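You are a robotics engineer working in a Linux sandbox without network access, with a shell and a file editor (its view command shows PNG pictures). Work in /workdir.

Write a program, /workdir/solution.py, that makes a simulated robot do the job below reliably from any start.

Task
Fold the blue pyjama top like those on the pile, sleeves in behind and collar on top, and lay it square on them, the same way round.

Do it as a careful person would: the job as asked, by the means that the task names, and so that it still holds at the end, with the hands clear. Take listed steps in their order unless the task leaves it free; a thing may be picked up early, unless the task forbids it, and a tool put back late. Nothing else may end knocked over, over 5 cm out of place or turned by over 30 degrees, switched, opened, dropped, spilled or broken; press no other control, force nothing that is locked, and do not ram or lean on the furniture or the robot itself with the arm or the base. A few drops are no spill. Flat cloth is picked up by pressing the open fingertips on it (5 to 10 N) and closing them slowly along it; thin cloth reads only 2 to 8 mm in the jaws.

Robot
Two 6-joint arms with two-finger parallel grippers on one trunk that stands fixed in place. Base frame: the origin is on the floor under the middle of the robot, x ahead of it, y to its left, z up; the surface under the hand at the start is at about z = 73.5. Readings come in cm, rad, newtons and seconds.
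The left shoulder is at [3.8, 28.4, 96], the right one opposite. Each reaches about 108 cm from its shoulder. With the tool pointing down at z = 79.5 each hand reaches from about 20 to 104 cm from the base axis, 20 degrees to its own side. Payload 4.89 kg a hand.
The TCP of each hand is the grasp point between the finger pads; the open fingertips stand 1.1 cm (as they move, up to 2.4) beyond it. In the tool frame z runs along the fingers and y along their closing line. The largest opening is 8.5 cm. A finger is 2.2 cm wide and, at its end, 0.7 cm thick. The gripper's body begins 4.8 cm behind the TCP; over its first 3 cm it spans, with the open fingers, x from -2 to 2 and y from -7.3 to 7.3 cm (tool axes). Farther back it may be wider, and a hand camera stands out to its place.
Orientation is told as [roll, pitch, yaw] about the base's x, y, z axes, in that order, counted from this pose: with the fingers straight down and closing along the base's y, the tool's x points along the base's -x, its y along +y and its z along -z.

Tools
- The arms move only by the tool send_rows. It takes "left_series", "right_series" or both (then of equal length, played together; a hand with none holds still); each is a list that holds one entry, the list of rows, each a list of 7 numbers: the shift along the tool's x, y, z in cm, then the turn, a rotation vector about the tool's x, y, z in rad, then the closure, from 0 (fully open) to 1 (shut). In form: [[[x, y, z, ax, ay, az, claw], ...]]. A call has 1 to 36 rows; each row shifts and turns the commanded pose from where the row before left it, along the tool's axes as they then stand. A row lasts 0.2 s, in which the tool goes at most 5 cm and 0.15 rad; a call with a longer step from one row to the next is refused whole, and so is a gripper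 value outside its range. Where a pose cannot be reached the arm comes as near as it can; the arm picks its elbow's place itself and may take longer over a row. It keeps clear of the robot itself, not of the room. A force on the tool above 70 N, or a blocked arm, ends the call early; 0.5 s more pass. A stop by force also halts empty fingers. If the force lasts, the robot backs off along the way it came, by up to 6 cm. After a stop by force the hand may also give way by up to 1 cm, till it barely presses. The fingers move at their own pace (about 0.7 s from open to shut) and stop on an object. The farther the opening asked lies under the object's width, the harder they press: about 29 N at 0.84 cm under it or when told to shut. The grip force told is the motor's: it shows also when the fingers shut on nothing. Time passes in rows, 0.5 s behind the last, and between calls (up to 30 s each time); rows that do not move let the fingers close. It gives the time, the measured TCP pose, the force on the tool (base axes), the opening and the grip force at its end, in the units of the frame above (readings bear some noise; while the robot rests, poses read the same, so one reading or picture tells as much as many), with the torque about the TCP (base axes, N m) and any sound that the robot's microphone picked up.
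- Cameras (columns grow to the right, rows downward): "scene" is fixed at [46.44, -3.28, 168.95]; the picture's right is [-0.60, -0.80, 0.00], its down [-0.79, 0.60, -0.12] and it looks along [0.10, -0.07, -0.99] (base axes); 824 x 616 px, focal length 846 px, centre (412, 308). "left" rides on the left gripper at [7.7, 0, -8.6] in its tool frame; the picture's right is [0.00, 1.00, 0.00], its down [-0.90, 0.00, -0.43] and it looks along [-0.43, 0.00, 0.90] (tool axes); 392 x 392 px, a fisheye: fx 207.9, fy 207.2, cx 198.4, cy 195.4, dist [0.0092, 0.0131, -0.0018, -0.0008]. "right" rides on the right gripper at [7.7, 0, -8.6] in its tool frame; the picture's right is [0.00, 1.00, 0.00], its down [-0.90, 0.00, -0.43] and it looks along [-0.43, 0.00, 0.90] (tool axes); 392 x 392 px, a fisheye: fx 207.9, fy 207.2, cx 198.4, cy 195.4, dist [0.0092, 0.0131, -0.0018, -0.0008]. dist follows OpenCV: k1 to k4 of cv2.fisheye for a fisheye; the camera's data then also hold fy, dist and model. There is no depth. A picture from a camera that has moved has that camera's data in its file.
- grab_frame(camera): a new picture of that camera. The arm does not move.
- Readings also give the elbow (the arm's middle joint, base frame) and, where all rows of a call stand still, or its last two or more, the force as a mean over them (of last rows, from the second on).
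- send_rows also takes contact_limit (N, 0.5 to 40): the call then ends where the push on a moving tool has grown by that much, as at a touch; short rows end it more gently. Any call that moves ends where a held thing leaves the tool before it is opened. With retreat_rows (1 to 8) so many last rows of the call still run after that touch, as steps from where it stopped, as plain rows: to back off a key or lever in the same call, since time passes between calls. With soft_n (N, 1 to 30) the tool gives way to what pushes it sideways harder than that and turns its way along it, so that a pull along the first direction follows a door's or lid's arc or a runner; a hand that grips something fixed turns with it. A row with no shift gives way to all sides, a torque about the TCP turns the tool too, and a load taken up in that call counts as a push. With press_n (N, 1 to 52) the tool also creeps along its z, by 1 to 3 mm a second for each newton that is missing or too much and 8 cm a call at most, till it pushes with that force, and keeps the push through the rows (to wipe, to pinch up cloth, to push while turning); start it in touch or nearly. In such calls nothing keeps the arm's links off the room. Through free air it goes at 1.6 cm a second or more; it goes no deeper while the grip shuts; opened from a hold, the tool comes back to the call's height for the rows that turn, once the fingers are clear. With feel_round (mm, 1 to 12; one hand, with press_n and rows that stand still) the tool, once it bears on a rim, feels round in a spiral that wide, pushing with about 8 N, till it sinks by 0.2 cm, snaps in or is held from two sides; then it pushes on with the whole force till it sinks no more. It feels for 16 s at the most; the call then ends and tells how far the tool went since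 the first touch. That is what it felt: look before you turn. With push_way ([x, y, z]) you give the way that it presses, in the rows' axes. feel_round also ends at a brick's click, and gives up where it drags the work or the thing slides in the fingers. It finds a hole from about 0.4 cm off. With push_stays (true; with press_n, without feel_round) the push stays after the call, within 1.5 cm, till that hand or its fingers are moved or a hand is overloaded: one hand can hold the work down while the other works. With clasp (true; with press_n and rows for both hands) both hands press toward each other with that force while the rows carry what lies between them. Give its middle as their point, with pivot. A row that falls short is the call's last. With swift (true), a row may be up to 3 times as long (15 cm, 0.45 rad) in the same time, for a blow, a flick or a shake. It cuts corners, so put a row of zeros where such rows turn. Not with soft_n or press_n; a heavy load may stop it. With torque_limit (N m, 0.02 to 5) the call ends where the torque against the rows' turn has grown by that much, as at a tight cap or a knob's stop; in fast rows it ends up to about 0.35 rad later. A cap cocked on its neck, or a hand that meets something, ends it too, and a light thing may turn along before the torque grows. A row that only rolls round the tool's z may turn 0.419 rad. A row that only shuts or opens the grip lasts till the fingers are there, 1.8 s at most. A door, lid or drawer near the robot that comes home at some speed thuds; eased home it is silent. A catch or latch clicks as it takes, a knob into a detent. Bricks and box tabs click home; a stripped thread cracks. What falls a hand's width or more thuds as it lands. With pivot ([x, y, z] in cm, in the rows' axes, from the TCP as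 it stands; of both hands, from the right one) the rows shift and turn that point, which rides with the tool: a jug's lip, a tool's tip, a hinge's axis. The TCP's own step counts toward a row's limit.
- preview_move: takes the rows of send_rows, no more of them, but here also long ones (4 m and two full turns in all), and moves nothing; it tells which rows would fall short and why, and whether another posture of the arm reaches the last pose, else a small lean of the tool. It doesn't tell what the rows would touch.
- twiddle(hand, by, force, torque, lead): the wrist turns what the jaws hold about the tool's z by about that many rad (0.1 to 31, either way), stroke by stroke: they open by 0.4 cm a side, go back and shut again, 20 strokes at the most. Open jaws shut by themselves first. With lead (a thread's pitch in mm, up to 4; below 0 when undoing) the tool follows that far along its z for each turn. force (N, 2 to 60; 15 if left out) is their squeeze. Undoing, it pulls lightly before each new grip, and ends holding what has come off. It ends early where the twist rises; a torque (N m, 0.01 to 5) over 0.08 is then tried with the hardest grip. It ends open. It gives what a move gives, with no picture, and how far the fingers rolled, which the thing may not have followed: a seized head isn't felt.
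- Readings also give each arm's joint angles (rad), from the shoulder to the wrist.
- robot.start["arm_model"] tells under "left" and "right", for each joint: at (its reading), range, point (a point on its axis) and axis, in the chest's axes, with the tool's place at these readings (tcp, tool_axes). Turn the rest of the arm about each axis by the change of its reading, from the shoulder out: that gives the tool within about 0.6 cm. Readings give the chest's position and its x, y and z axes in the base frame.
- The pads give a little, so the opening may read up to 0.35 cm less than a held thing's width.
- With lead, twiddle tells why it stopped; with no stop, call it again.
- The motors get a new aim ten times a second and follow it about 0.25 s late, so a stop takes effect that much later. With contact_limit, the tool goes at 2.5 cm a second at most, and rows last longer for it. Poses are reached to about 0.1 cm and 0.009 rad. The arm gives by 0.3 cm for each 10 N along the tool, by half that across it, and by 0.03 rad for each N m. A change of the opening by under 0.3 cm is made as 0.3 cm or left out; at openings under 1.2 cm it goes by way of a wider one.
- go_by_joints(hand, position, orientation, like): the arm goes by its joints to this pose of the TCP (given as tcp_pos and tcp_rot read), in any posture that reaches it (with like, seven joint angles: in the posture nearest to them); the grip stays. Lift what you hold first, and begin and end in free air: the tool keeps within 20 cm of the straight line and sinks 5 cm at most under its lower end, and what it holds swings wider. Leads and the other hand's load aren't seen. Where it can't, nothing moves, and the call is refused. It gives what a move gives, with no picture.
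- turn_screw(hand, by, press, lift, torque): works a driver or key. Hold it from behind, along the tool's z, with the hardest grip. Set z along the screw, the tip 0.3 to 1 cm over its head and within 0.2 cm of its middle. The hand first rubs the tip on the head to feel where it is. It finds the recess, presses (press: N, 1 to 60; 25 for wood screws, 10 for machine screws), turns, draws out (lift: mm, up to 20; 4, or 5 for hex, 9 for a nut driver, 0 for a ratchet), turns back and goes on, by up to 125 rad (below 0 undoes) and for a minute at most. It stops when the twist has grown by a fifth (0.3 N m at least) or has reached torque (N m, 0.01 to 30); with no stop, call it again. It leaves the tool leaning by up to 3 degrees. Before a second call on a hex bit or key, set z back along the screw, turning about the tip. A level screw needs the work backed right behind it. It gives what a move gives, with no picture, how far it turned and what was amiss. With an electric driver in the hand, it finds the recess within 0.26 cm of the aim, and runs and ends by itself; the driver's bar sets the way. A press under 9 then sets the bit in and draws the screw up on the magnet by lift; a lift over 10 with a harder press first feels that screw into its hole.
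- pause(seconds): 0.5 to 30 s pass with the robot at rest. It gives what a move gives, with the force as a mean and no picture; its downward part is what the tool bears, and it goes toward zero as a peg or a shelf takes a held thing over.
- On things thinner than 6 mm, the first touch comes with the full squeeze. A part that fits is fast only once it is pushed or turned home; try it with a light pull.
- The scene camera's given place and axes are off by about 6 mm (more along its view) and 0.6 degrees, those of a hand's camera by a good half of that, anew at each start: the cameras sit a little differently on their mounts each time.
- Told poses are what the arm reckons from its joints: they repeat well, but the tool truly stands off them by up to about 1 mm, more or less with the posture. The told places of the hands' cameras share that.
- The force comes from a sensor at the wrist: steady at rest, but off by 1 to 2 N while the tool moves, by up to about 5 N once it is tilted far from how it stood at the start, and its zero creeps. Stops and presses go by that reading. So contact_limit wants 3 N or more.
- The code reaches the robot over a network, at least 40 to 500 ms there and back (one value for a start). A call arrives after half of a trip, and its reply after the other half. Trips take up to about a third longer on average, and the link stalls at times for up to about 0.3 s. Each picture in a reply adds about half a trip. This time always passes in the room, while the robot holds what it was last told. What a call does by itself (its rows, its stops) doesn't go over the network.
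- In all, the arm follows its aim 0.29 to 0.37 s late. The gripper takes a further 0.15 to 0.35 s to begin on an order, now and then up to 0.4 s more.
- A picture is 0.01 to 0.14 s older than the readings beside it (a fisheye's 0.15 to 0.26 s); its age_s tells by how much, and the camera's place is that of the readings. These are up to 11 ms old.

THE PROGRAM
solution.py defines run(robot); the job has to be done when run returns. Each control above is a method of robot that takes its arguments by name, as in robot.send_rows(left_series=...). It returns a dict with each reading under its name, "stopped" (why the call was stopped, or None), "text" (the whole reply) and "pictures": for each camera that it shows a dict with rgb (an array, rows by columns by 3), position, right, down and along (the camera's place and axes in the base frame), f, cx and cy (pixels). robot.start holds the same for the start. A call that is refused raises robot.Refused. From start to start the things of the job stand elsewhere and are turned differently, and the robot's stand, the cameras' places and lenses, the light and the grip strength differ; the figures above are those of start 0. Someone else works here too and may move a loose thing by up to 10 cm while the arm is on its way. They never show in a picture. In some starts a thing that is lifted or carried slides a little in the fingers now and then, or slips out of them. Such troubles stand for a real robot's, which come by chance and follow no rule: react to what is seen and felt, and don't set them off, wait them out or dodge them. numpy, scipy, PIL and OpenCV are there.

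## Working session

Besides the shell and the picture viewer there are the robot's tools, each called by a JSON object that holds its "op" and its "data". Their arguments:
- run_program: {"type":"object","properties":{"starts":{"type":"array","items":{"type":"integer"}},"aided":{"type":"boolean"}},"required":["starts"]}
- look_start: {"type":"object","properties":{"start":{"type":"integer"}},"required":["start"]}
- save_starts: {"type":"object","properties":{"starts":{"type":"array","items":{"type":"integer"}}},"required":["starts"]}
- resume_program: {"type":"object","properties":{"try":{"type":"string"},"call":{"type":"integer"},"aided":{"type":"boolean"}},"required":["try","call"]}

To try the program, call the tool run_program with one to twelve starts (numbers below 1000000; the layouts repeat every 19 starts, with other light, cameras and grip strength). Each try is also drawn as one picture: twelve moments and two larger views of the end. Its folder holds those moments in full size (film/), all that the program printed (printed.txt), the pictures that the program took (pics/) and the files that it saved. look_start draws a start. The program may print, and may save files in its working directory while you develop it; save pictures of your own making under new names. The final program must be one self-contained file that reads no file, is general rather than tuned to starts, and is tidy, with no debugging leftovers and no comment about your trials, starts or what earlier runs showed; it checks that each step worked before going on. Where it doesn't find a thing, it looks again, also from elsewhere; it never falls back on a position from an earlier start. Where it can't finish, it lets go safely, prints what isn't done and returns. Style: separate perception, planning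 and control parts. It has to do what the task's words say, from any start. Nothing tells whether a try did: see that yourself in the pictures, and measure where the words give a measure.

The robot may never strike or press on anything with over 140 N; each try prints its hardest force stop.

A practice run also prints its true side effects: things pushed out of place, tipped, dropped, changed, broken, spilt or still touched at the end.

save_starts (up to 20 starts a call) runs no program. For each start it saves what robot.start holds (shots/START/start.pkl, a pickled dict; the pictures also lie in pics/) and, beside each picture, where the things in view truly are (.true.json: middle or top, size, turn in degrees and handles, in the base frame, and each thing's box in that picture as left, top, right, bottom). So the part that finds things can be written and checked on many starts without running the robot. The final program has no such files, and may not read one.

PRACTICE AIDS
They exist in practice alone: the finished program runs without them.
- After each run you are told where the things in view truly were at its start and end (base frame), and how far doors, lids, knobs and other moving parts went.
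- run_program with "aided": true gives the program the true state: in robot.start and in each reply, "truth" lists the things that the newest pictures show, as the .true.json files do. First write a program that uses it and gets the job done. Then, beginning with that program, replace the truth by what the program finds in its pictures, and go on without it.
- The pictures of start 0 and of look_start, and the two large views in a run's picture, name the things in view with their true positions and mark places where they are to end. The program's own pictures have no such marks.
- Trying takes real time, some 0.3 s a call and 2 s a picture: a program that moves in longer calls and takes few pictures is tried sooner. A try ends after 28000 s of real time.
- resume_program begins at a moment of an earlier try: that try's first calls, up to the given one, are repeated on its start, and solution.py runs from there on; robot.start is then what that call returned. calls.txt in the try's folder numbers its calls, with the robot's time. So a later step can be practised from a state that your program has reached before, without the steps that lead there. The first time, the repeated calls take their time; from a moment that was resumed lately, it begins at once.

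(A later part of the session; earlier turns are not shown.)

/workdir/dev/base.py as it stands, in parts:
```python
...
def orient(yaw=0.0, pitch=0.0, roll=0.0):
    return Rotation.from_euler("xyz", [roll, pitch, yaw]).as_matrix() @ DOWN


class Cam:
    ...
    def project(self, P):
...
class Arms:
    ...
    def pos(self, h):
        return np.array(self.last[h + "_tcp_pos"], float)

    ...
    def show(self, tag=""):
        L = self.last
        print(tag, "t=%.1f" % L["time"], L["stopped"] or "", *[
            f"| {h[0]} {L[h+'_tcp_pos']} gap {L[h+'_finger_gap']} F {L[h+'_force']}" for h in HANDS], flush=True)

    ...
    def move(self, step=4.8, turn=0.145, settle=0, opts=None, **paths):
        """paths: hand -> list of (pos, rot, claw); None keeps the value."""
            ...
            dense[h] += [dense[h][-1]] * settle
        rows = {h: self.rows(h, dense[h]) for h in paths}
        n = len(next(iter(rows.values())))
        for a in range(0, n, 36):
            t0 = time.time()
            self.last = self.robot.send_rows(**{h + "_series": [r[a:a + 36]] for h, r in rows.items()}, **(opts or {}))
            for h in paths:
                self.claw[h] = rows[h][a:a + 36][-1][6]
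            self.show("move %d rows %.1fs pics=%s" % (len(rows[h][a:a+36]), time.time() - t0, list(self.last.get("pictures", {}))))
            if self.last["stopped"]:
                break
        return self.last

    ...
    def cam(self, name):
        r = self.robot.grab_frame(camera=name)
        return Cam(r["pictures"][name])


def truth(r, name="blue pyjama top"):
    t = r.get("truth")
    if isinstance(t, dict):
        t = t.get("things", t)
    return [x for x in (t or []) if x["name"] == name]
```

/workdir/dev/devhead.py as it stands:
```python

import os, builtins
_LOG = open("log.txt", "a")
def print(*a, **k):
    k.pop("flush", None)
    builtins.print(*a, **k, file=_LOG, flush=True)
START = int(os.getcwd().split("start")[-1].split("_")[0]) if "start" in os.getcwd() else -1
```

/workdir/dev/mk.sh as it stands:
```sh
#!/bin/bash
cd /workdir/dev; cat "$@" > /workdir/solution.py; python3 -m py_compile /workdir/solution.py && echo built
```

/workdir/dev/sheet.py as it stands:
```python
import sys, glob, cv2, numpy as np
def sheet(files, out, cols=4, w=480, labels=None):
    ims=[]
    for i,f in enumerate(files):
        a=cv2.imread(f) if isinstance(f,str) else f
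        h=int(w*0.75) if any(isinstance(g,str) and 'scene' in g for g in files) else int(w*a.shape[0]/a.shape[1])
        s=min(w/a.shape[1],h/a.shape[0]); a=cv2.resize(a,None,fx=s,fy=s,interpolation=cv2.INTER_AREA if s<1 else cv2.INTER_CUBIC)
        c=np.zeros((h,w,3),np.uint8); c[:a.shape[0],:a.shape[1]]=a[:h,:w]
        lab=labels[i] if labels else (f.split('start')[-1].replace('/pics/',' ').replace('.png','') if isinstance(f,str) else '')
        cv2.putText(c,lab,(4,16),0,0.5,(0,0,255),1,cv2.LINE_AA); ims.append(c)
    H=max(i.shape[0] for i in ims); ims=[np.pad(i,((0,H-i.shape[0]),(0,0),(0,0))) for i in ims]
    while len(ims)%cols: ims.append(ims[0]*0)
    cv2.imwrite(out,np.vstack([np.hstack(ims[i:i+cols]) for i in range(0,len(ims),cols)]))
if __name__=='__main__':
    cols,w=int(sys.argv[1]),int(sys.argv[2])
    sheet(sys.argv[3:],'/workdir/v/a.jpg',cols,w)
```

View /workdir/v/a.jpg

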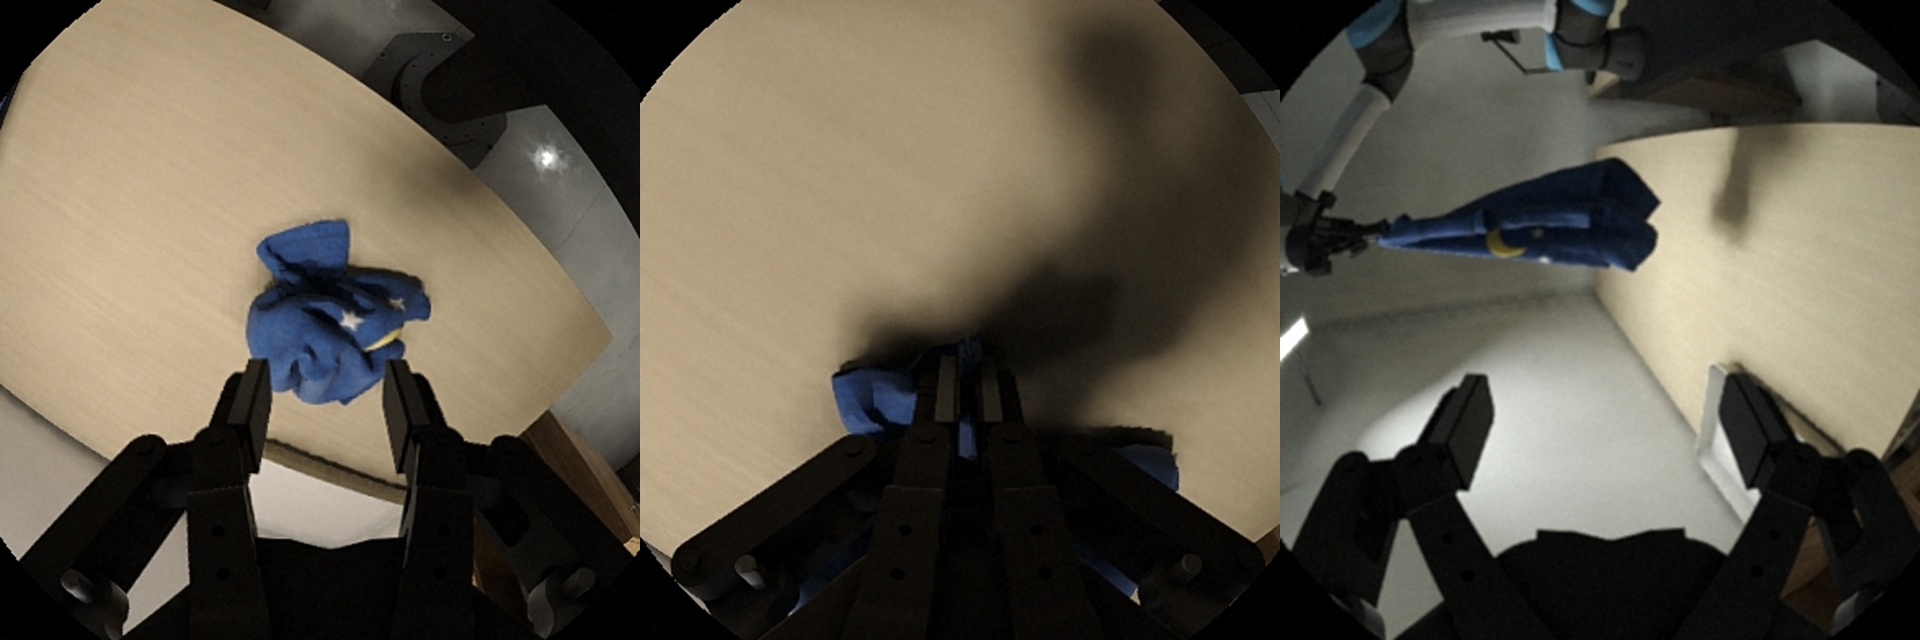

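```bash
cd /workdir; p(){ ls runs/$1/pics/*_$2.png | sed -n "$3p"; }; python3 dev/sheet.py 4 490 runs/004_start13/pics/{002_left,003_right,013_scene,021_scene}.png $(p 004_start14 left 3) $(p 004_start14 right 3) $(p 004_start14 scene 3,4) $(p 004_start2 scene 3,4) $(p 004_start3 scene 2) $(p 004_start3 scene 4)
```

```text
(no output)
```

View /workdir/v/a.jpg

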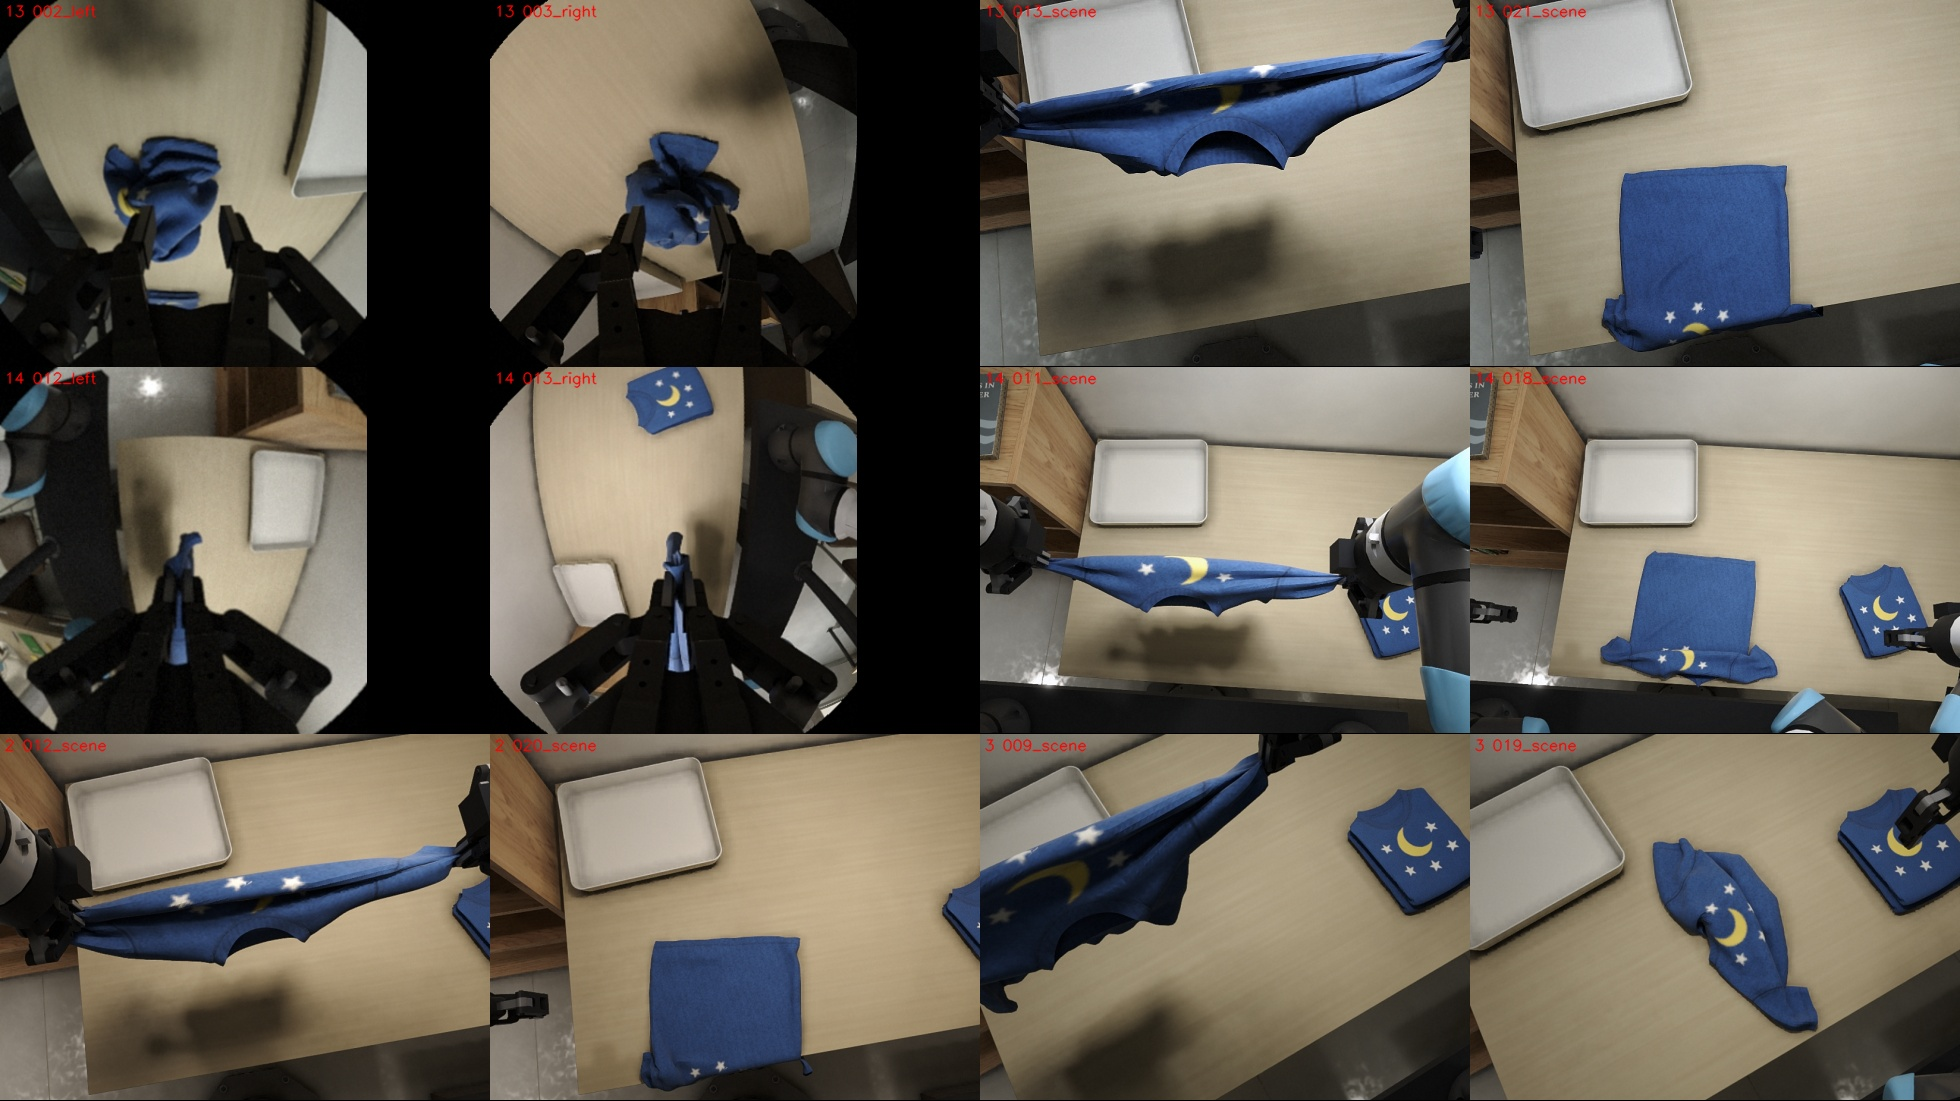

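```bash
cd /workdir/dev && cat > ortho.py <<'EOF'
import sys,pickle,numpy as np,cv2
from base import *
def ortho(cam,x0,x1,y0,y1,res,z=73.5):
    X,Y=np.meshgrid(np.arange(x1,x0,-res),np.arange(y1,y0,-res),indexing='ij')
    P=np.stack([X,Y,np.full_like(X,z)],-1)
    uv=cam.project(P).astype(np.float32)
    return cv2.remap(cam.rgb,uv[...,0],uv[...,1],cv2.INTER_LINEAR)
if __name__=='__main__':
    ims=[]
    for s in (0,7,10,18,4,15):
        d=pickle.load(open(f'../shots/{s}/start.pkl','rb'))
        row=[]
        for c in ('left','right','scene'):
            o=ortho(Cam(d['pictures'][c]),10,120,-110,50,0.25)[...,::-1].copy()
            for x in range(20,120,10): cv2.line(o,(0,int((120-x)*4)),(8,int((120-x)*4)),(0,0,255)); cv2.putText(o,str(x),(10,int((120-x)*4)+4),0,0.4,(0,0,255))
            for y in range(-100,50,20): cv2.putText(o,'|'+str(y),(int((50-y)*4),435),0,0.4,(0,0,255))
            cv2.putText(o,str(s),(600,20),0,0.6,(0,0,255))
            row.append(o)
        ims.append(np.hstack(row))
    cv2.imwrite('../v/a.jpg',cv2.resize(np.vstack(ims[:4]),None,fx=0.85,fy=0.85,interpolation=cv2.INTER_AREA))
EOF
python3 ortho.py; grep -h "^move" ../runs/004_start{3,9,5,11,12}/log.txt | grep "3 rows" | cut -c1-170
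```

```text
move 3 rows 22.2s pics=[] t=20.2  | l [51.92, 14.91, 125.07] gap 0.8 F [0.1, -5.4, -0.2] | r [51.88, -24.96, 125.02] gap 0.4 F [-0.4, 5.3, -0.2]
move 3 rows 18.6s pics=[] t=21.3 stopped in row 3 (left hand): the held thing left the tool; the commanded pose is now the measured one | l [51.88, 17.06, 125.02] gap 0.4
move 3 rows 15.6s pics=[] t=19.0  | l [48.96, 14.88, 125.05] gap 0.72 F [0.2, -4.8, -1.2] | r [48.88, -24.98, 124.97] gap 0.34 F [0.8, 5.6, -0.1]
move 3 rows 16.7s pics=[] t=20.1 stopped in row 3 (left hand): the held thing left the tool; the commanded pose is now the measured one | l [48.91, 17.12, 125.03] gap 0.4
move 3 rows 17.8s pics=[] t=24.1  | l [54.89, 14.88, 124.95] gap 0.75 F [-0.4, -4.7, 0.1] | r [54.85, -24.94, 124.95] gap 0.35 F [-0.5, 4.9, 0.3]
move 3 rows 21.2s pics=[] t=25.9 stopped in row 3 (left hand): the held thing left the tool; the commanded pose is now the measured one | l [54.92, 17.1, 125.12] gap 0.0 
move 3 rows 21.4s pics=[] t=23.7  | l [53.42, 14.93, 124.98] gap 0.68 F [0.2, -4.8, -0.3] | r [53.48, -24.91, 124.98] gap 0.49 F [-0.3, 5.5, -0.5]
move 3 rows 26.5s pics=[] t=25.8 stopped in row 3 (right hand): the held thing left the tool; the commanded pose is now the measured one | l [53.55, 17.08, 125.04] gap 0.
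move 3 rows 19.5s pics=[] t=22.1  | l [62.2, 14.91, 125.11] gap 0.76 F [0.0, -4.8, -0.3] | r [62.17, -24.92, 125.01] gap 0.39 F [0.2, 4.9, 0.2]
move 3 rows 21.9s pics=[] t=24.2 stopped in row 3 (left hand): the held thing left the tool; the commanded pose is now the measured one | l [62.23, 17.1, 124.94] gap 0.39
```

View /workdir/v/a.jpg

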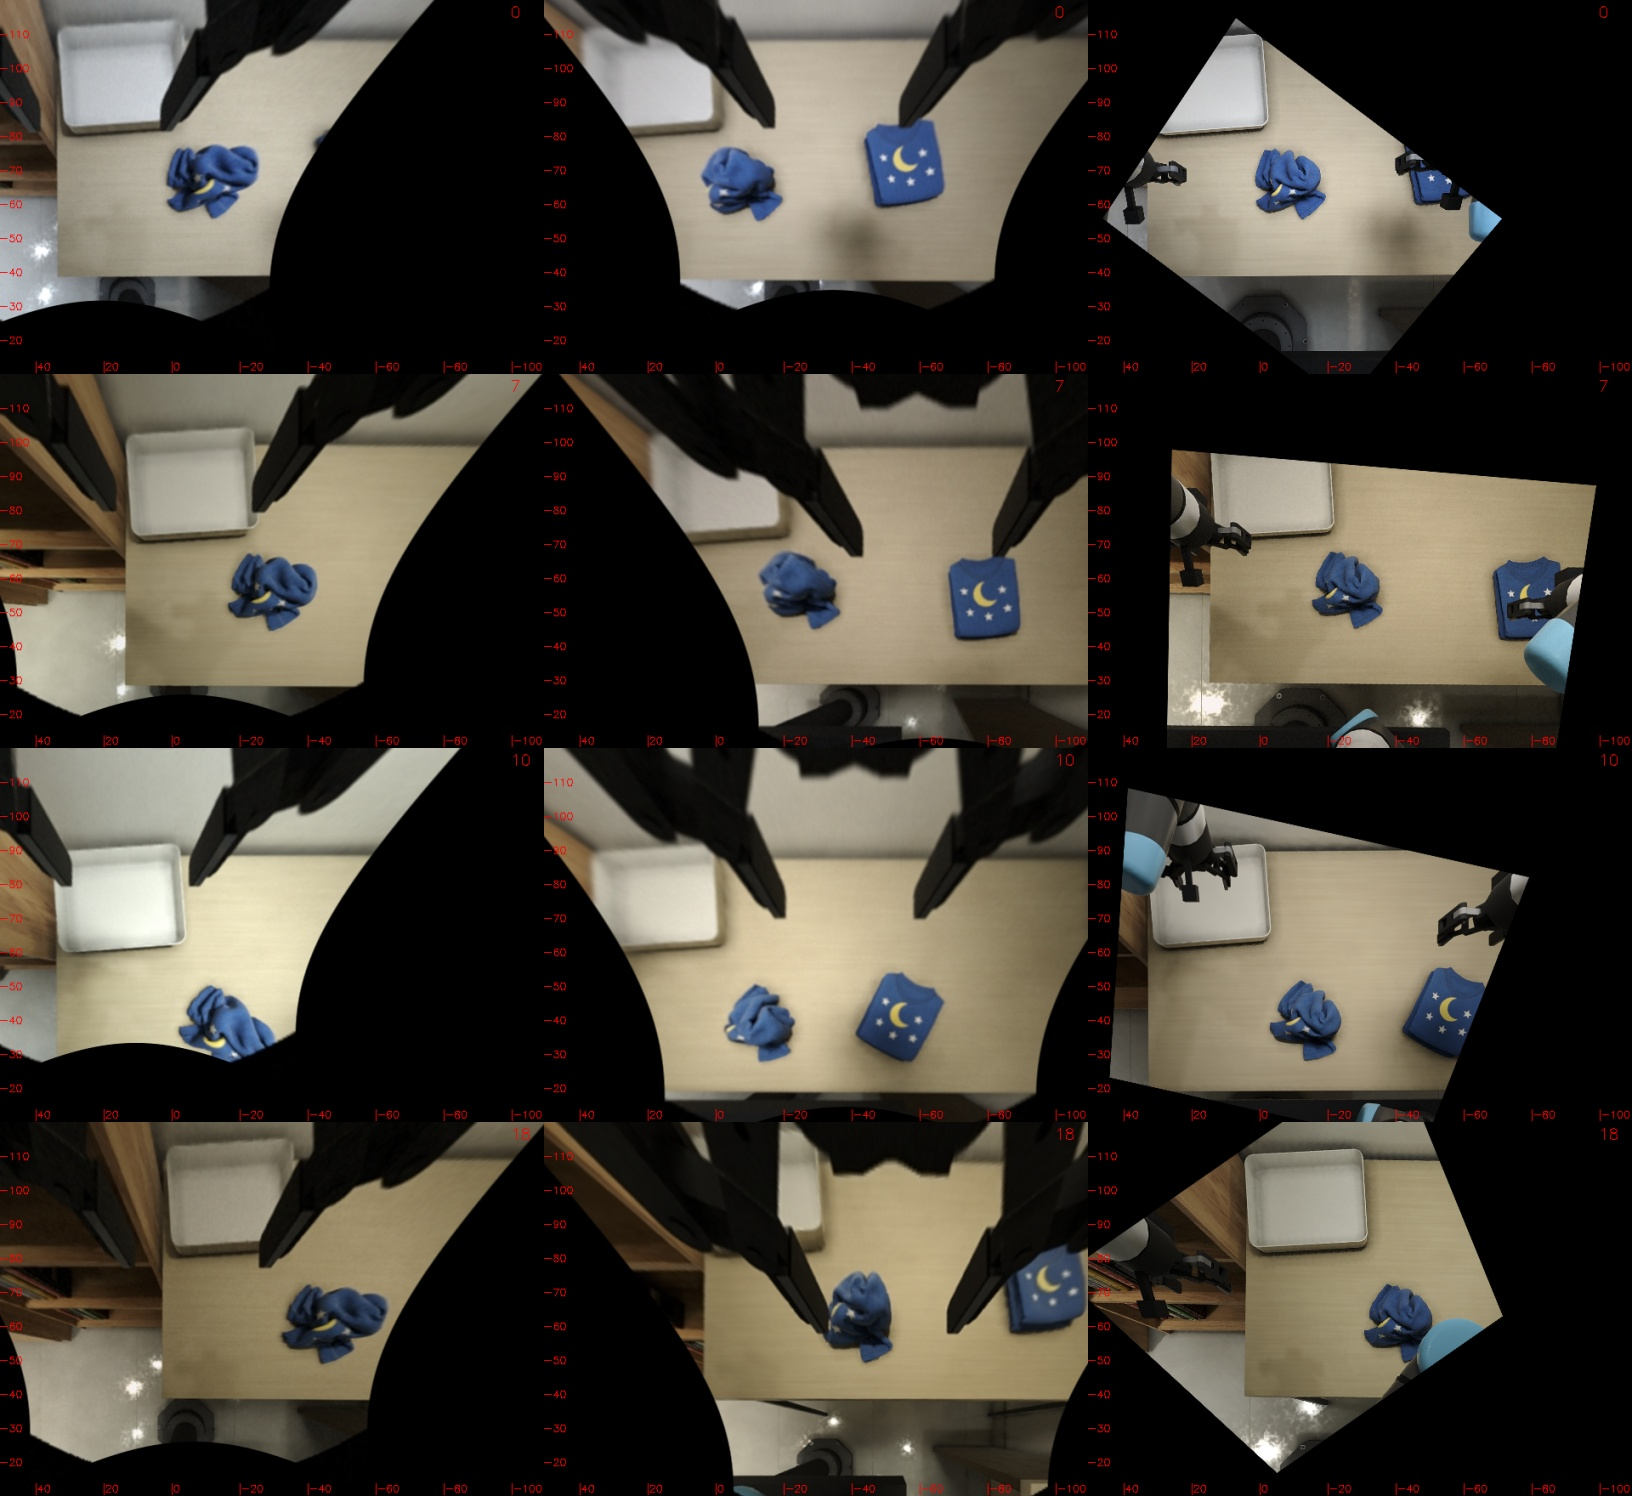

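```bash
cd /workdir/dev && cat > prim.py <<'EOF'

ZT = 73.5
up = lambda p, z: np.array([p[0], p[1], z], float)
unit = lambda v: np.asarray(v, float) / np.linalg.norm(v)
perp = lambda v: np.array([-v[1], v[0]])
ang = lambda v: float(np.arctan2(v[1], v[0]))
wrap = lambda a: (a + np.pi) % (2 * np.pi) - np.pi


def ortho(cam, x0, x1, y0, y1, res, z=ZT + 0.3):
    X, Y = np.meshgrid(np.arange(x1, x0, -res), np.arange(y1, y0, -res), indexing="ij")
    uv = cam.project(np.stack([X, Y, np.full_like(X, z)], -1)).astype(np.float32)
    return cv2.remap(cam.rgb, uv[..., 0], uv[..., 1], cv2.INTER_CUBIC)


def close_yaw(d, near):
    """Yaw that makes the fingers close along d."""
    a = ang(d) - np.pi / 2
    return min((a + k * np.pi for k in range(-2, 3)), key=lambda b: abs(b - near))


def view(A, c, tag, hand="right", h=42, half=32):
    other = "left" if hand == "right" else "right"
    park = [45, 38, 112] if other == "left" else [45, -55, 112]
    hz = lambda k: (up(A.pos(k), max(A.pos(k)[2], 88)), None, None)
    A.move(**{hand: [hz(hand), ([c[0] + 3, c[1], ZT + h], orient(0), 0)], other: [hz(other), (park, orient(0), 0)]}, settle=1)
    r = A.robot.grab_frame(camera=hand)
    cam = Cam(r["pictures"][hand])
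    o = ortho(cam, c[0] - half, c[0] + half, c[1] - half, c[1] + half, half / 320)
    cv2.imwrite(f"o_{tag}.png", o[..., ::-1])
    t = truth(r)
    print("VIEW", tag, c, [{k: x[k] for k in ("own_corners", "neck", "top_z", "lies_open", "corners")} for x in t])
    return (t[0] if t else None), cam, r


def pinch(A, mode, **g):
    """g: hand -> (xy, R, claw, shift)."""
    t0, s0 = time.time(), A.last["time"]
    hands = list(g)
    A.move(**{h: (up(p, 86) - R[:, 2] * [1, 1, 0] * 8, R, c) for h, (p, R, c, _) in g.items()})
    A.move(**{h: (up(p, 77.2), R, c) for h, (p, R, c, _) in g.items()})
    s1 = A.last["time"]
    if mode == "press":
        rows = {h + "_series": [[[0] * 6 + [g[h][2]], [0] * 6 + [1.0]]] for h in hands}
        A.move(**{h: (up(p, 76.2), R, c) for h, (p, R, c, _) in g.items()})
        A.last = A.robot.send_rows(**rows, press_n=7)
        A.claw.update({h: 1.0 for h in hands})
        A.show("pressed")
    else:
        z = mode
        A.move(**{h: (up(p, z), R, c) for h, (p, R, c, _) in g.items()}, step=0.5)
        A.move(**{h: (up(np.array(p[:2]) + sh, z + 0.2), R, 1.0) for h, (p, R, c, sh) in g.items()}, step=0.05 if all(np.linalg.norm(v[3]) < 0.01 for v in g.values()) else 0.4, settle=1)
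    print("PINCH", mode, "sim %.1f+%.1f real %.0f" % (s1 - s0, A.last["time"] - s1, time.time() - t0), [A.last[h + "_finger_gap"] for h in hands])


def spread(A, mid, d, w, wmax, z, limit=2.0):
    """d points from right to left hand."""
    while True:
        f = (np.array(A.last["right_force"][:2]) - A.last["left_force"][:2]) @ d / 2
        if f > limit or w >= wmax:
            break
        w += 2.5 if f < 1 else 1.2
        A.move(left=(up(mid + d * w / 2, z), None, 1), right=(up(mid - d * w / 2, z), None, 1), settle=0)
    print("SPREAD", w, f)
    return w


def both(mid, d, w, z, RL=None, RR=None, c=None):
    return (up(mid + d * w / 2, z), RL, c), (up(mid - d * w / 2, z), RR, c)


def move2(A, pairs, **k):
    A.move(left=[p[0] for p in pairs], right=[p[1] for p in pairs], **k)


NEAR = {13: 29, 2: 29, 3: 29, 9: 24, 1: 29, 5: 34, 11: 34, 12: 39, 14: 19, 16: 29, 17: 29, 0: 39, 6: 19, 10: 19}
Z2 = np.zeros(2)


def pass1(A, t, near, y0, mode):
    cl, cr = np.array(t["own_corners"][2]), np.array(t["own_corners"][3])
    a = ang(cl - cr) - 0.64
    Rz = Rotation.from_euler("z", a).as_matrix()
    pl, pr = cl + Rz @ [-2.0, 0.3, 0], cr + Rz @ [2.0, -1.0, 0]
    pinch(A, mode, right=(pr, orient(a + 1.0, -0.25), 0.5, Z2), left=(pl, orient(a - 1.57, -0.25), 0.5, Z2))
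    d = np.array([0, 1.0])
    mid = np.array([near + 36, y0])
    RL, RR = orient(-1.57), orient(1.57)
    move2(A, [((up(pl, 90), None, 1), (up(pr, 90), None, 1)), both(mid, d, 35, 113, RL, RR)])
    w = spread(A, mid, d, 35, 46, 113)
    move2(A, [both(mid + [3, 0], d, w - 1, 104), both(np.array([near + 12, y0]), d, w - 1, 78)], step=4)
    A.move(right=(None, None, 0.5), left=(None, None, 0.5))


def pass2(A, t, near, y0, mode, edge, tilt=0.0, drag=10):
    a, b = (np.array(x[:2]) for x in t["own_corners"][:2])
    hl, hr = (a, b) if a[1] > b[1] else (b, a)
    d = unit(hl - hr)
    u = perp(d)
    if (np.array(t["centre"][:2]) - hl) @ u < 0:
        u = -u
    pl, pr = hl - d * 1.8 + u * edge, hr + d * 1.8 + u * edge
    pinch(A, mode, left=(pl, orient(close_yaw(u, -1.57)), 0.55, Z2), right=(pr, orient(close_yaw(u, 1.57)), 0.55, Z2))
    w = np.linalg.norm(pl - pr)
    m0 = (pl + pr) / 2
    d1 = np.array([0, 1.0])
    RL, RR = orient(-1.57), orient(1.57)
    mid = np.array([near + 2 + 36 + drag, y0])
    move2(A, [both(m0 + u * 8, d, w, 92), both(m0 + u * 14, d1, w, 122, RL, RR), both(mid, d1, w, 122)], settle=2)
    A.cam("scene")
    T = Rotation.from_euler("y", -tilt).as_matrix()
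    move2(A, [both(mid, d1, w, 113), both(np.array([near + 4 + drag, y0]), d1, w, 80, T @ RL, T @ RR), both(np.array([near + 4, y0]), d1, w, 76.8)], step=4)
    A.move(right=(None, None, 0.5), left=(None, None, 0.5))
EOF
cat > e3.py <<'EOF'

def run(robot):
    A = Arms(robot)
    near = NEAR[START % 19]
    mode, edge, tilt = {13: ("press", 2.2, 0), 2: (75.9, 2.2, 0.5), 14: (75.75, 1.0, 0), 17: (75.9, 1.0, 0.5), 6: (76.05, 2.2, 0), 10: ("press", 0.6, 0.7)}[START]
    y0 = -16
    pass1(A, truth(robot.start)[0], near, y0, mode)
    t, _, _ = view(A, [near + 22, y0], "1")
    pass2(A, t, near, y0, mode, edge, tilt)
    t, _, _ = view(A, [near + 22, y0], "2")
    A.move(right=([45, -55, 112], None, 0))
    A.cam("scene")
EOF
./mk.sh base.py devhead.py prim.py e3.py
```

```text
built
```

{"op": "run_program", "data": {"starts": [13,2,14,17,6,10], "aided": true}}

```text
start 13: the program ran to its end; ended at 46 s after 23 calls; force stops 0; side effects: none; picture: runs/005_start13/film.png
truly, at the start (base frame, cm): blue pyjama top middle [51.6, -5.0, 77.0], its own corners (two of the hem, then the upper outer ends) [[53.4, -9.2, 73.8], [52.8, -5.1, 73.6], [57.2, 1.5, 73.6], [42.2, -9.7, 73.6]], the middle of its top edge [48.7, -0.3, 74.2], 20% lying open; cover of the grey paperback book middle [83.0, 47.0, 106.9], turned to -0.0 degrees (shut 0.0, open 180.0); front half of the grey paperback book middle [83.0, 47.0, 106.4], turned to -0.0 degrees (shut 0.0, open 180.0); grey paperback book middle [83.0, 47.0, 105.5], turned -84.0 degrees
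truly, at the end (base frame, cm): blue pyjama top middle [69.4, -12.3, 76.1], its own corners (two of the hem, then the upper outer ends) [[76.3, -28.1, 73.7], [73.9, -2.6, 78.2], [68.2, 2.8, 73.6], [70.1, -30.4, 73.6]], the middle of its top edge [68.3, -8.3, 73.7], 24% lying open; folded pyjama top middle [50.5, -65.3, 76.6], turned -94.0 degrees; folded pyjama top middle [50.3, -65.3, 74.5], turned -96.0 degrees; cover of the grey paperback book middle [83.0, 47.0, 106.9], turned to -0.0 degrees (shut 0.0, open 180.0); front half of the grey paperback book middle [83.0, 47.0, 106.4], turned to -0.0 degrees (shut 0.0, open 180.0); grey paperback book middle [83.0, 47.0, 105.5], turned -84.0 degrees
truly, parts that move: cover of the grey paperback book turns from 0 (shut) to 180 (open) degrees: -0 at the start, -0 to -0 on the way, -0 at the end; front half of the grey paperback book turns from 0 (shut) to 180 (open) degrees: -0 at the start, -0 to -0 on the way, -0 at the end

start 2: the program ran to its end; ended at 49 s after 23 calls; force stops 0; side effects: none; picture: runs/005_start2/film.png
truly, at the start (base frame, cm): blue pyjama top middle [49.9, -2.9, 77.0], its own corners (two of the hem, then the upper outer ends) [[51.0, -7.4, 73.8], [51.2, -3.2, 73.6], [56.5, 2.6, 73.6], [40.0, -6.2, 73.6]], the middle of its top edge [47.8, 2.2, 74.1], 21% lying open; front half of the grey paperback book middle [83.0, 47.0, 106.4], turned to -0.0 degrees (shut 0.0, open 180.0); cover of the grey paperback book middle [83.0, 47.0, 106.9], turned to -0.0 degrees (shut 0.0, open 180.0); grey paperback book middle [83.0, 47.0, 105.5], turned -84.0 degrees; laundry tub middle [83.7, 14.0, 75.7], turned -86.0 degrees; folded pyjama top middle [49.4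, -60.1, 76.6], turned -67.0 degrees; folded pyjama top middle [49.1, -59.9, 74.5], turned -69.0 degrees
truly, at the end (base frame, cm): blue pyjama top middle [69.8, -20.6, 75.6], its own corners (two of the hem, then the upper outer ends) [[78.6, -33.1, 74.5], [73.3, -6.4, 73.7], [66.8, -2.2, 73.7], [68.4, -32.8, 73.7]], the middle of its top edge [70.1, -20.3, 73.7], 33% lying open; folded pyjama top middle [49.4, -60.1, 76.6], turned -67.0 degrees; folded pyjama top middle [49.1, -59.9, 74.5], turned -69.0 degrees; cover of the grey paperback book middle [83.0, 47.0, 106.9], turned to -0.0 degrees (shut 0.0, open 180.0); front half of the grey paperback book middle [83.0, 47.0, 106.4], turned to -0.0 degrees (shut 0.0, open 180.0); grey paperback book middle [83.0, 47.0, 105.5], turned -84.0 degrees
truly, parts that move: front half of the grey paperback book turns from 0 (shut) to 180 (open) degrees: -0 at the start, -0 to -0 on the way, -0 at the end; cover of the grey paperback book turns from 0 (shut) to 180 (open) degrees: -0 at the start, -0 to -0 on the way, -0 at the end

start 14: the program ran to its end; ended at 46 s after 23 calls; force stops 0; side effects: none; picture: runs/005_start14/film.png
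truly, at the start (base frame, cm): blue pyjama top middle [39.5, -2.9, 77.0], its own corners (two of the hem, then the upper outer ends) [[41.8, -6.9, 73.8], [40.8, -2.8, 73.6], [44.2, 4.3, 73.6], [30.9, -8.8, 73.6]], the middle of its top edge [36.0, 1.4, 74.2], 20% lying open; folded pyjama top middle [41.6, -55.1, 76.6], turned -69.0 degrees; laundry tub middle [73.7, 14.0, 75.7], turned -86.0 degrees; folded pyjama top middle [41.3, -54.7, 74.5], turned -72.0 degrees; grey paperback book middle [73.0, 47.0, 105.5], turned -84.0 degrees; front half of the grey paperback book middle [73.0, 47.0, 106.4], turned to -0.0 degrees (shut 0.0, open 180.0); cover of the grey paperback book middle [73.0, 47.0, 106.9], turned to -0.0 degrees (shut 0.0, open 180.0)
truly, at the end (base frame, cm): blue pyjama top middle [44.4, -12.1, 74.0], its own corners (two of the hem, then the upper outer ends) [[29.5, -29.9, 74.7], [28.0, -2.0, 74.6], [54.2, 3.7, 76.0], [59.1, -24.9, 75.6]], the middle of its top edge [63.6, -9.8, 73.7], 80% lying open; cover of the grey paperback book middle [73.0, 47.0, 106.9], turned to -0.0 degrees (shut 0.0, open 180.0); front half of the grey paperback book middle [73.0, 47.0, 106.4], turned to -0.0 degrees (shut 0.0, open 180.0); grey paperback book middle [73.0, 47.0, 105.5], turned -84.0 degrees; folded pyjama top middle [41.6, -55.1, 76.6], turned -69.0 degrees; folded pyjama top middle [41.3, -54.7, 74.5], turned -72.0 degrees
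truly, parts that move: front half of the grey paperback book turns from 0 (shut) to 180 (open) degrees: -0 at the start, -0 to -0 on the way, -0 at the end; cover of the grey paperback book turns from 0 (shut) to 180 (open) degrees: -0 at the start, -0 to -0 on the way, -0 at the end

start 17: the program ran to its end; ended at 43 s after 23 calls; force stops 0; side effects: none; picture: runs/005_start17/film.png
truly, at the start (base frame, cm): blue pyjama top middle [65.8, -14.7, 77.0], its own corners (two of the hem, then the upper outer ends) [[67.3, -19.1, 73.8], [67.1, -14.9, 73.6], [72.0, -8.7, 73.6], [56.1, -18.6, 73.6]], the middle of its top edge [63.4, -9.7, 74.1], 20% lying open; folded pyjama top middle [55.1, -51.1, 76.6], turned -92.0 degrees; folded pyjama top middle [54.9, -51.0, 74.5], turned -95.0 degrees
truly, at the end (base frame, cm): blue pyjama top middle [70.6, -20.0, 75.4], its own corners (two of the hem, then the upper outer ends) [[83.7, -28.4, 73.7], [73.9, -6.9, 73.7], [64.6, -1.8, 73.6], [69.9, -32.6, 73.6]], the middle of its top edge [69.9, -20.2, 73.7], 35% lying open; folded pyjama top middle [55.1, -51.1, 76.6], turned -92.0 degrees; folded pyjama top middle [54.9, -51.0, 74.5], turned -95.0 degrees

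start 6: the program ran to its end; ended at 56 s after 23 calls; force stops 0; side effects: none; picture: runs/005_start6/film.png
truly, at the start (base frame, cm): blue pyjama top middle [39.0, -4.5, 77.0], its own corners (two of the hem, then the upper outer ends) [[39.7, -9.1, 73.8], [40.2, -5.0, 73.6], [46.0, 0.3, 73.6], [28.8, -6.9, 73.6]], the middle of its top edge [37.3, 0.7, 74.2], 21% lying open; laundry tub middle [73.7, 14.0, 75.7], turned -86.0 degrees; cover of the grey paperback book middle [73.0, 47.0, 106.9], turned to -0.0 degrees (shut 0.0, open 180.0); front half of the grey paperback book middle [73.0, 47.0, 106.4], turned to -0.0 degrees (shut 0.0, open 180.0); grey paperback book middle [73.0, 47.0, 105.5], turned -84.0 degrees; folded pyjama top middle [39.9, -67.0, 76.6], turned -88.0 degrees
truly, at the end (base frame, cm): blue pyjama top middle [41.6, -15.8, 74.3], its own corners (two of the hem, then the upper outer ends) [[28.7, -28.0, 74.1], [31.1, -4.9, 75.5], [50.9, 0.3, 75.2], [53.1, -37.0, 74.4]], the middle of its top edge [60.6, -14.1, 73.9], 69% lying open; cover of the grey paperback book middle [73.0, 47.0, 106.9], turned to -0.0 degrees (shut 0.0, open 180.0); front half of the grey paperback book middle [73.0, 47.0, 106.4], turned to -0.0 degrees (shut 0.0, open 180.0); grey paperback book middle [73.0, 47.0, 105.5], turned -84.0 degrees; folded pyjama top middle [39.9, -67.0, 76.6], turned -88.0 degrees; folded pyjama top middle [39.8, -66.6, 74.5], turned -91.0 degrees
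truly, parts that move: cover of the grey paperback book turns from 0 (shut) to 180 (open) degrees: -0 at the start, -0 to -0 on the way, -0 at the end; front half of the grey paperback book turns from 0 (shut) to 180 (open) degrees: -0 at the start, -0 to -0 on the way, -0 at the end

start 10: the program ran to its end; ended at 57 s after 22 calls; force stops 0; side effects: none; picture: runs/005_start10/film.png
truly, at the start (base frame, cm): blue pyjama top middle [39.3, -14.1, 77.0], its own corners (two of the hem, then the upper outer ends) [[38.5, -18.7, 73.8], [40.4, -15.0, 73.6], [47.6, -11.9, 73.6], [28.9, -13.0, 73.6]], the middle of its top edge [39.5, -8.6, 74.2], 20% lying open; laundry tub middle [73.7, 14.0, 75.7], turned -86.0 degrees; folded pyjama top middle [41.4, -53.8, 76.6], turned -117.0 degrees; grey paperback book middle [73.0, 47.0, 105.5], turned -84.0 degrees; front half of the grey paperback book middle [73.0, 47.0, 106.4], turned to -0.0 degrees (shut 0.0, open 180.0); folded pyjama top middle [41.2, -53.0, 74.5], turned -119.0 degrees
truly, at the end (base frame, cm): blue pyjama top middle [52.3, -13.7, 74.6], its own corners (two of the hem, then the upper outer ends) [[41.7, -28.6, 74.4], [41.9, -3.2, 74.5], [55.1, 1.7, 77.6], [65.6, -32.8, 74.0]], the middle of its top edge [66.4, -10.9, 73.7], 64% lying open; front half of the grey paperback book middle [73.0, 47.0, 106.4], turned to -0.0 degrees (shut 0.0, open 180.0); grey paperback book middle [73.0, 47.0, 105.5], turned -84.0 degrees; folded pyjama top middle [41.4, -53.8, 76.6], turned -117.0 degrees; folded pyjama top middle [41.2, -53.0, 74.5], turned -119.0 degrees
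truly, parts that move: front half of the grey paperback book turns from 0 (shut) to 180 (open) degrees: -0 at the start, -0 to -0 on the way, -0 at the end; cover of the grey paperback book turns from 0 (shut) to 180 (open) degrees: -0 at the start, -0 to -0 on the way, -0 at the end
```

```bash
cd /workdir; for s in 13 2 14 17 6 10; do echo == $s; grep -h "PINCH\|SPREAD\|stopped" runs/005_start$s/log.txt | cut -c1-150; done; python3 dev/sheet.py 6 330 runs/005_start{13,2,14,17,6,10}/o_1.png runs/005_start{13,2,14,17,6,10}/o_2.png
```

```text
== 13
PINCH press sim 4.2+4.1 real 56 [0.4, 0.84]
SPREAD 37.400000000000006 2.9
PINCH press sim 5.2+4.3 real 40 [0.44, 0.35]
== 2
PINCH 75.9 sim 4.7+4.6 real 65 [0.43, 0.89]
SPREAD 37.400000000000006 2.5
PINCH 75.9 sim 5.6+3.9 real 31 [0.4, 0.43]
== 14
PINCH 75.75 sim 4.1+3.1 real 43 [0.49, 0.8]
SPREAD 38.7 3.9
PINCH 75.75 sim 4.6+2.7 real 38 [0.42, 0.34]
== 17
PINCH 75.9 sim 4.3+3.0 real 42 [0.43, 0.82]
SPREAD 38.7 3.6
PINCH 75.9 sim 4.7+3.6 real 47 [0.36, 0.33]
== 6
PINCH 76.05 sim 5.2+4.4 real 56 [0.48, 0.85]
SPREAD 37.400000000000006 2.9000000000000004
PINCH 76.05 sim 5.8+4.4 real 41 [0.39, 0.39]
== 10
PINCH press sim 6.1+7.2 real 103 [0.43, 0.76]
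SPREAD 37.5 2.45
PINCH press sim 5.4+7.2 real 78 [0.4, 0.43]
```

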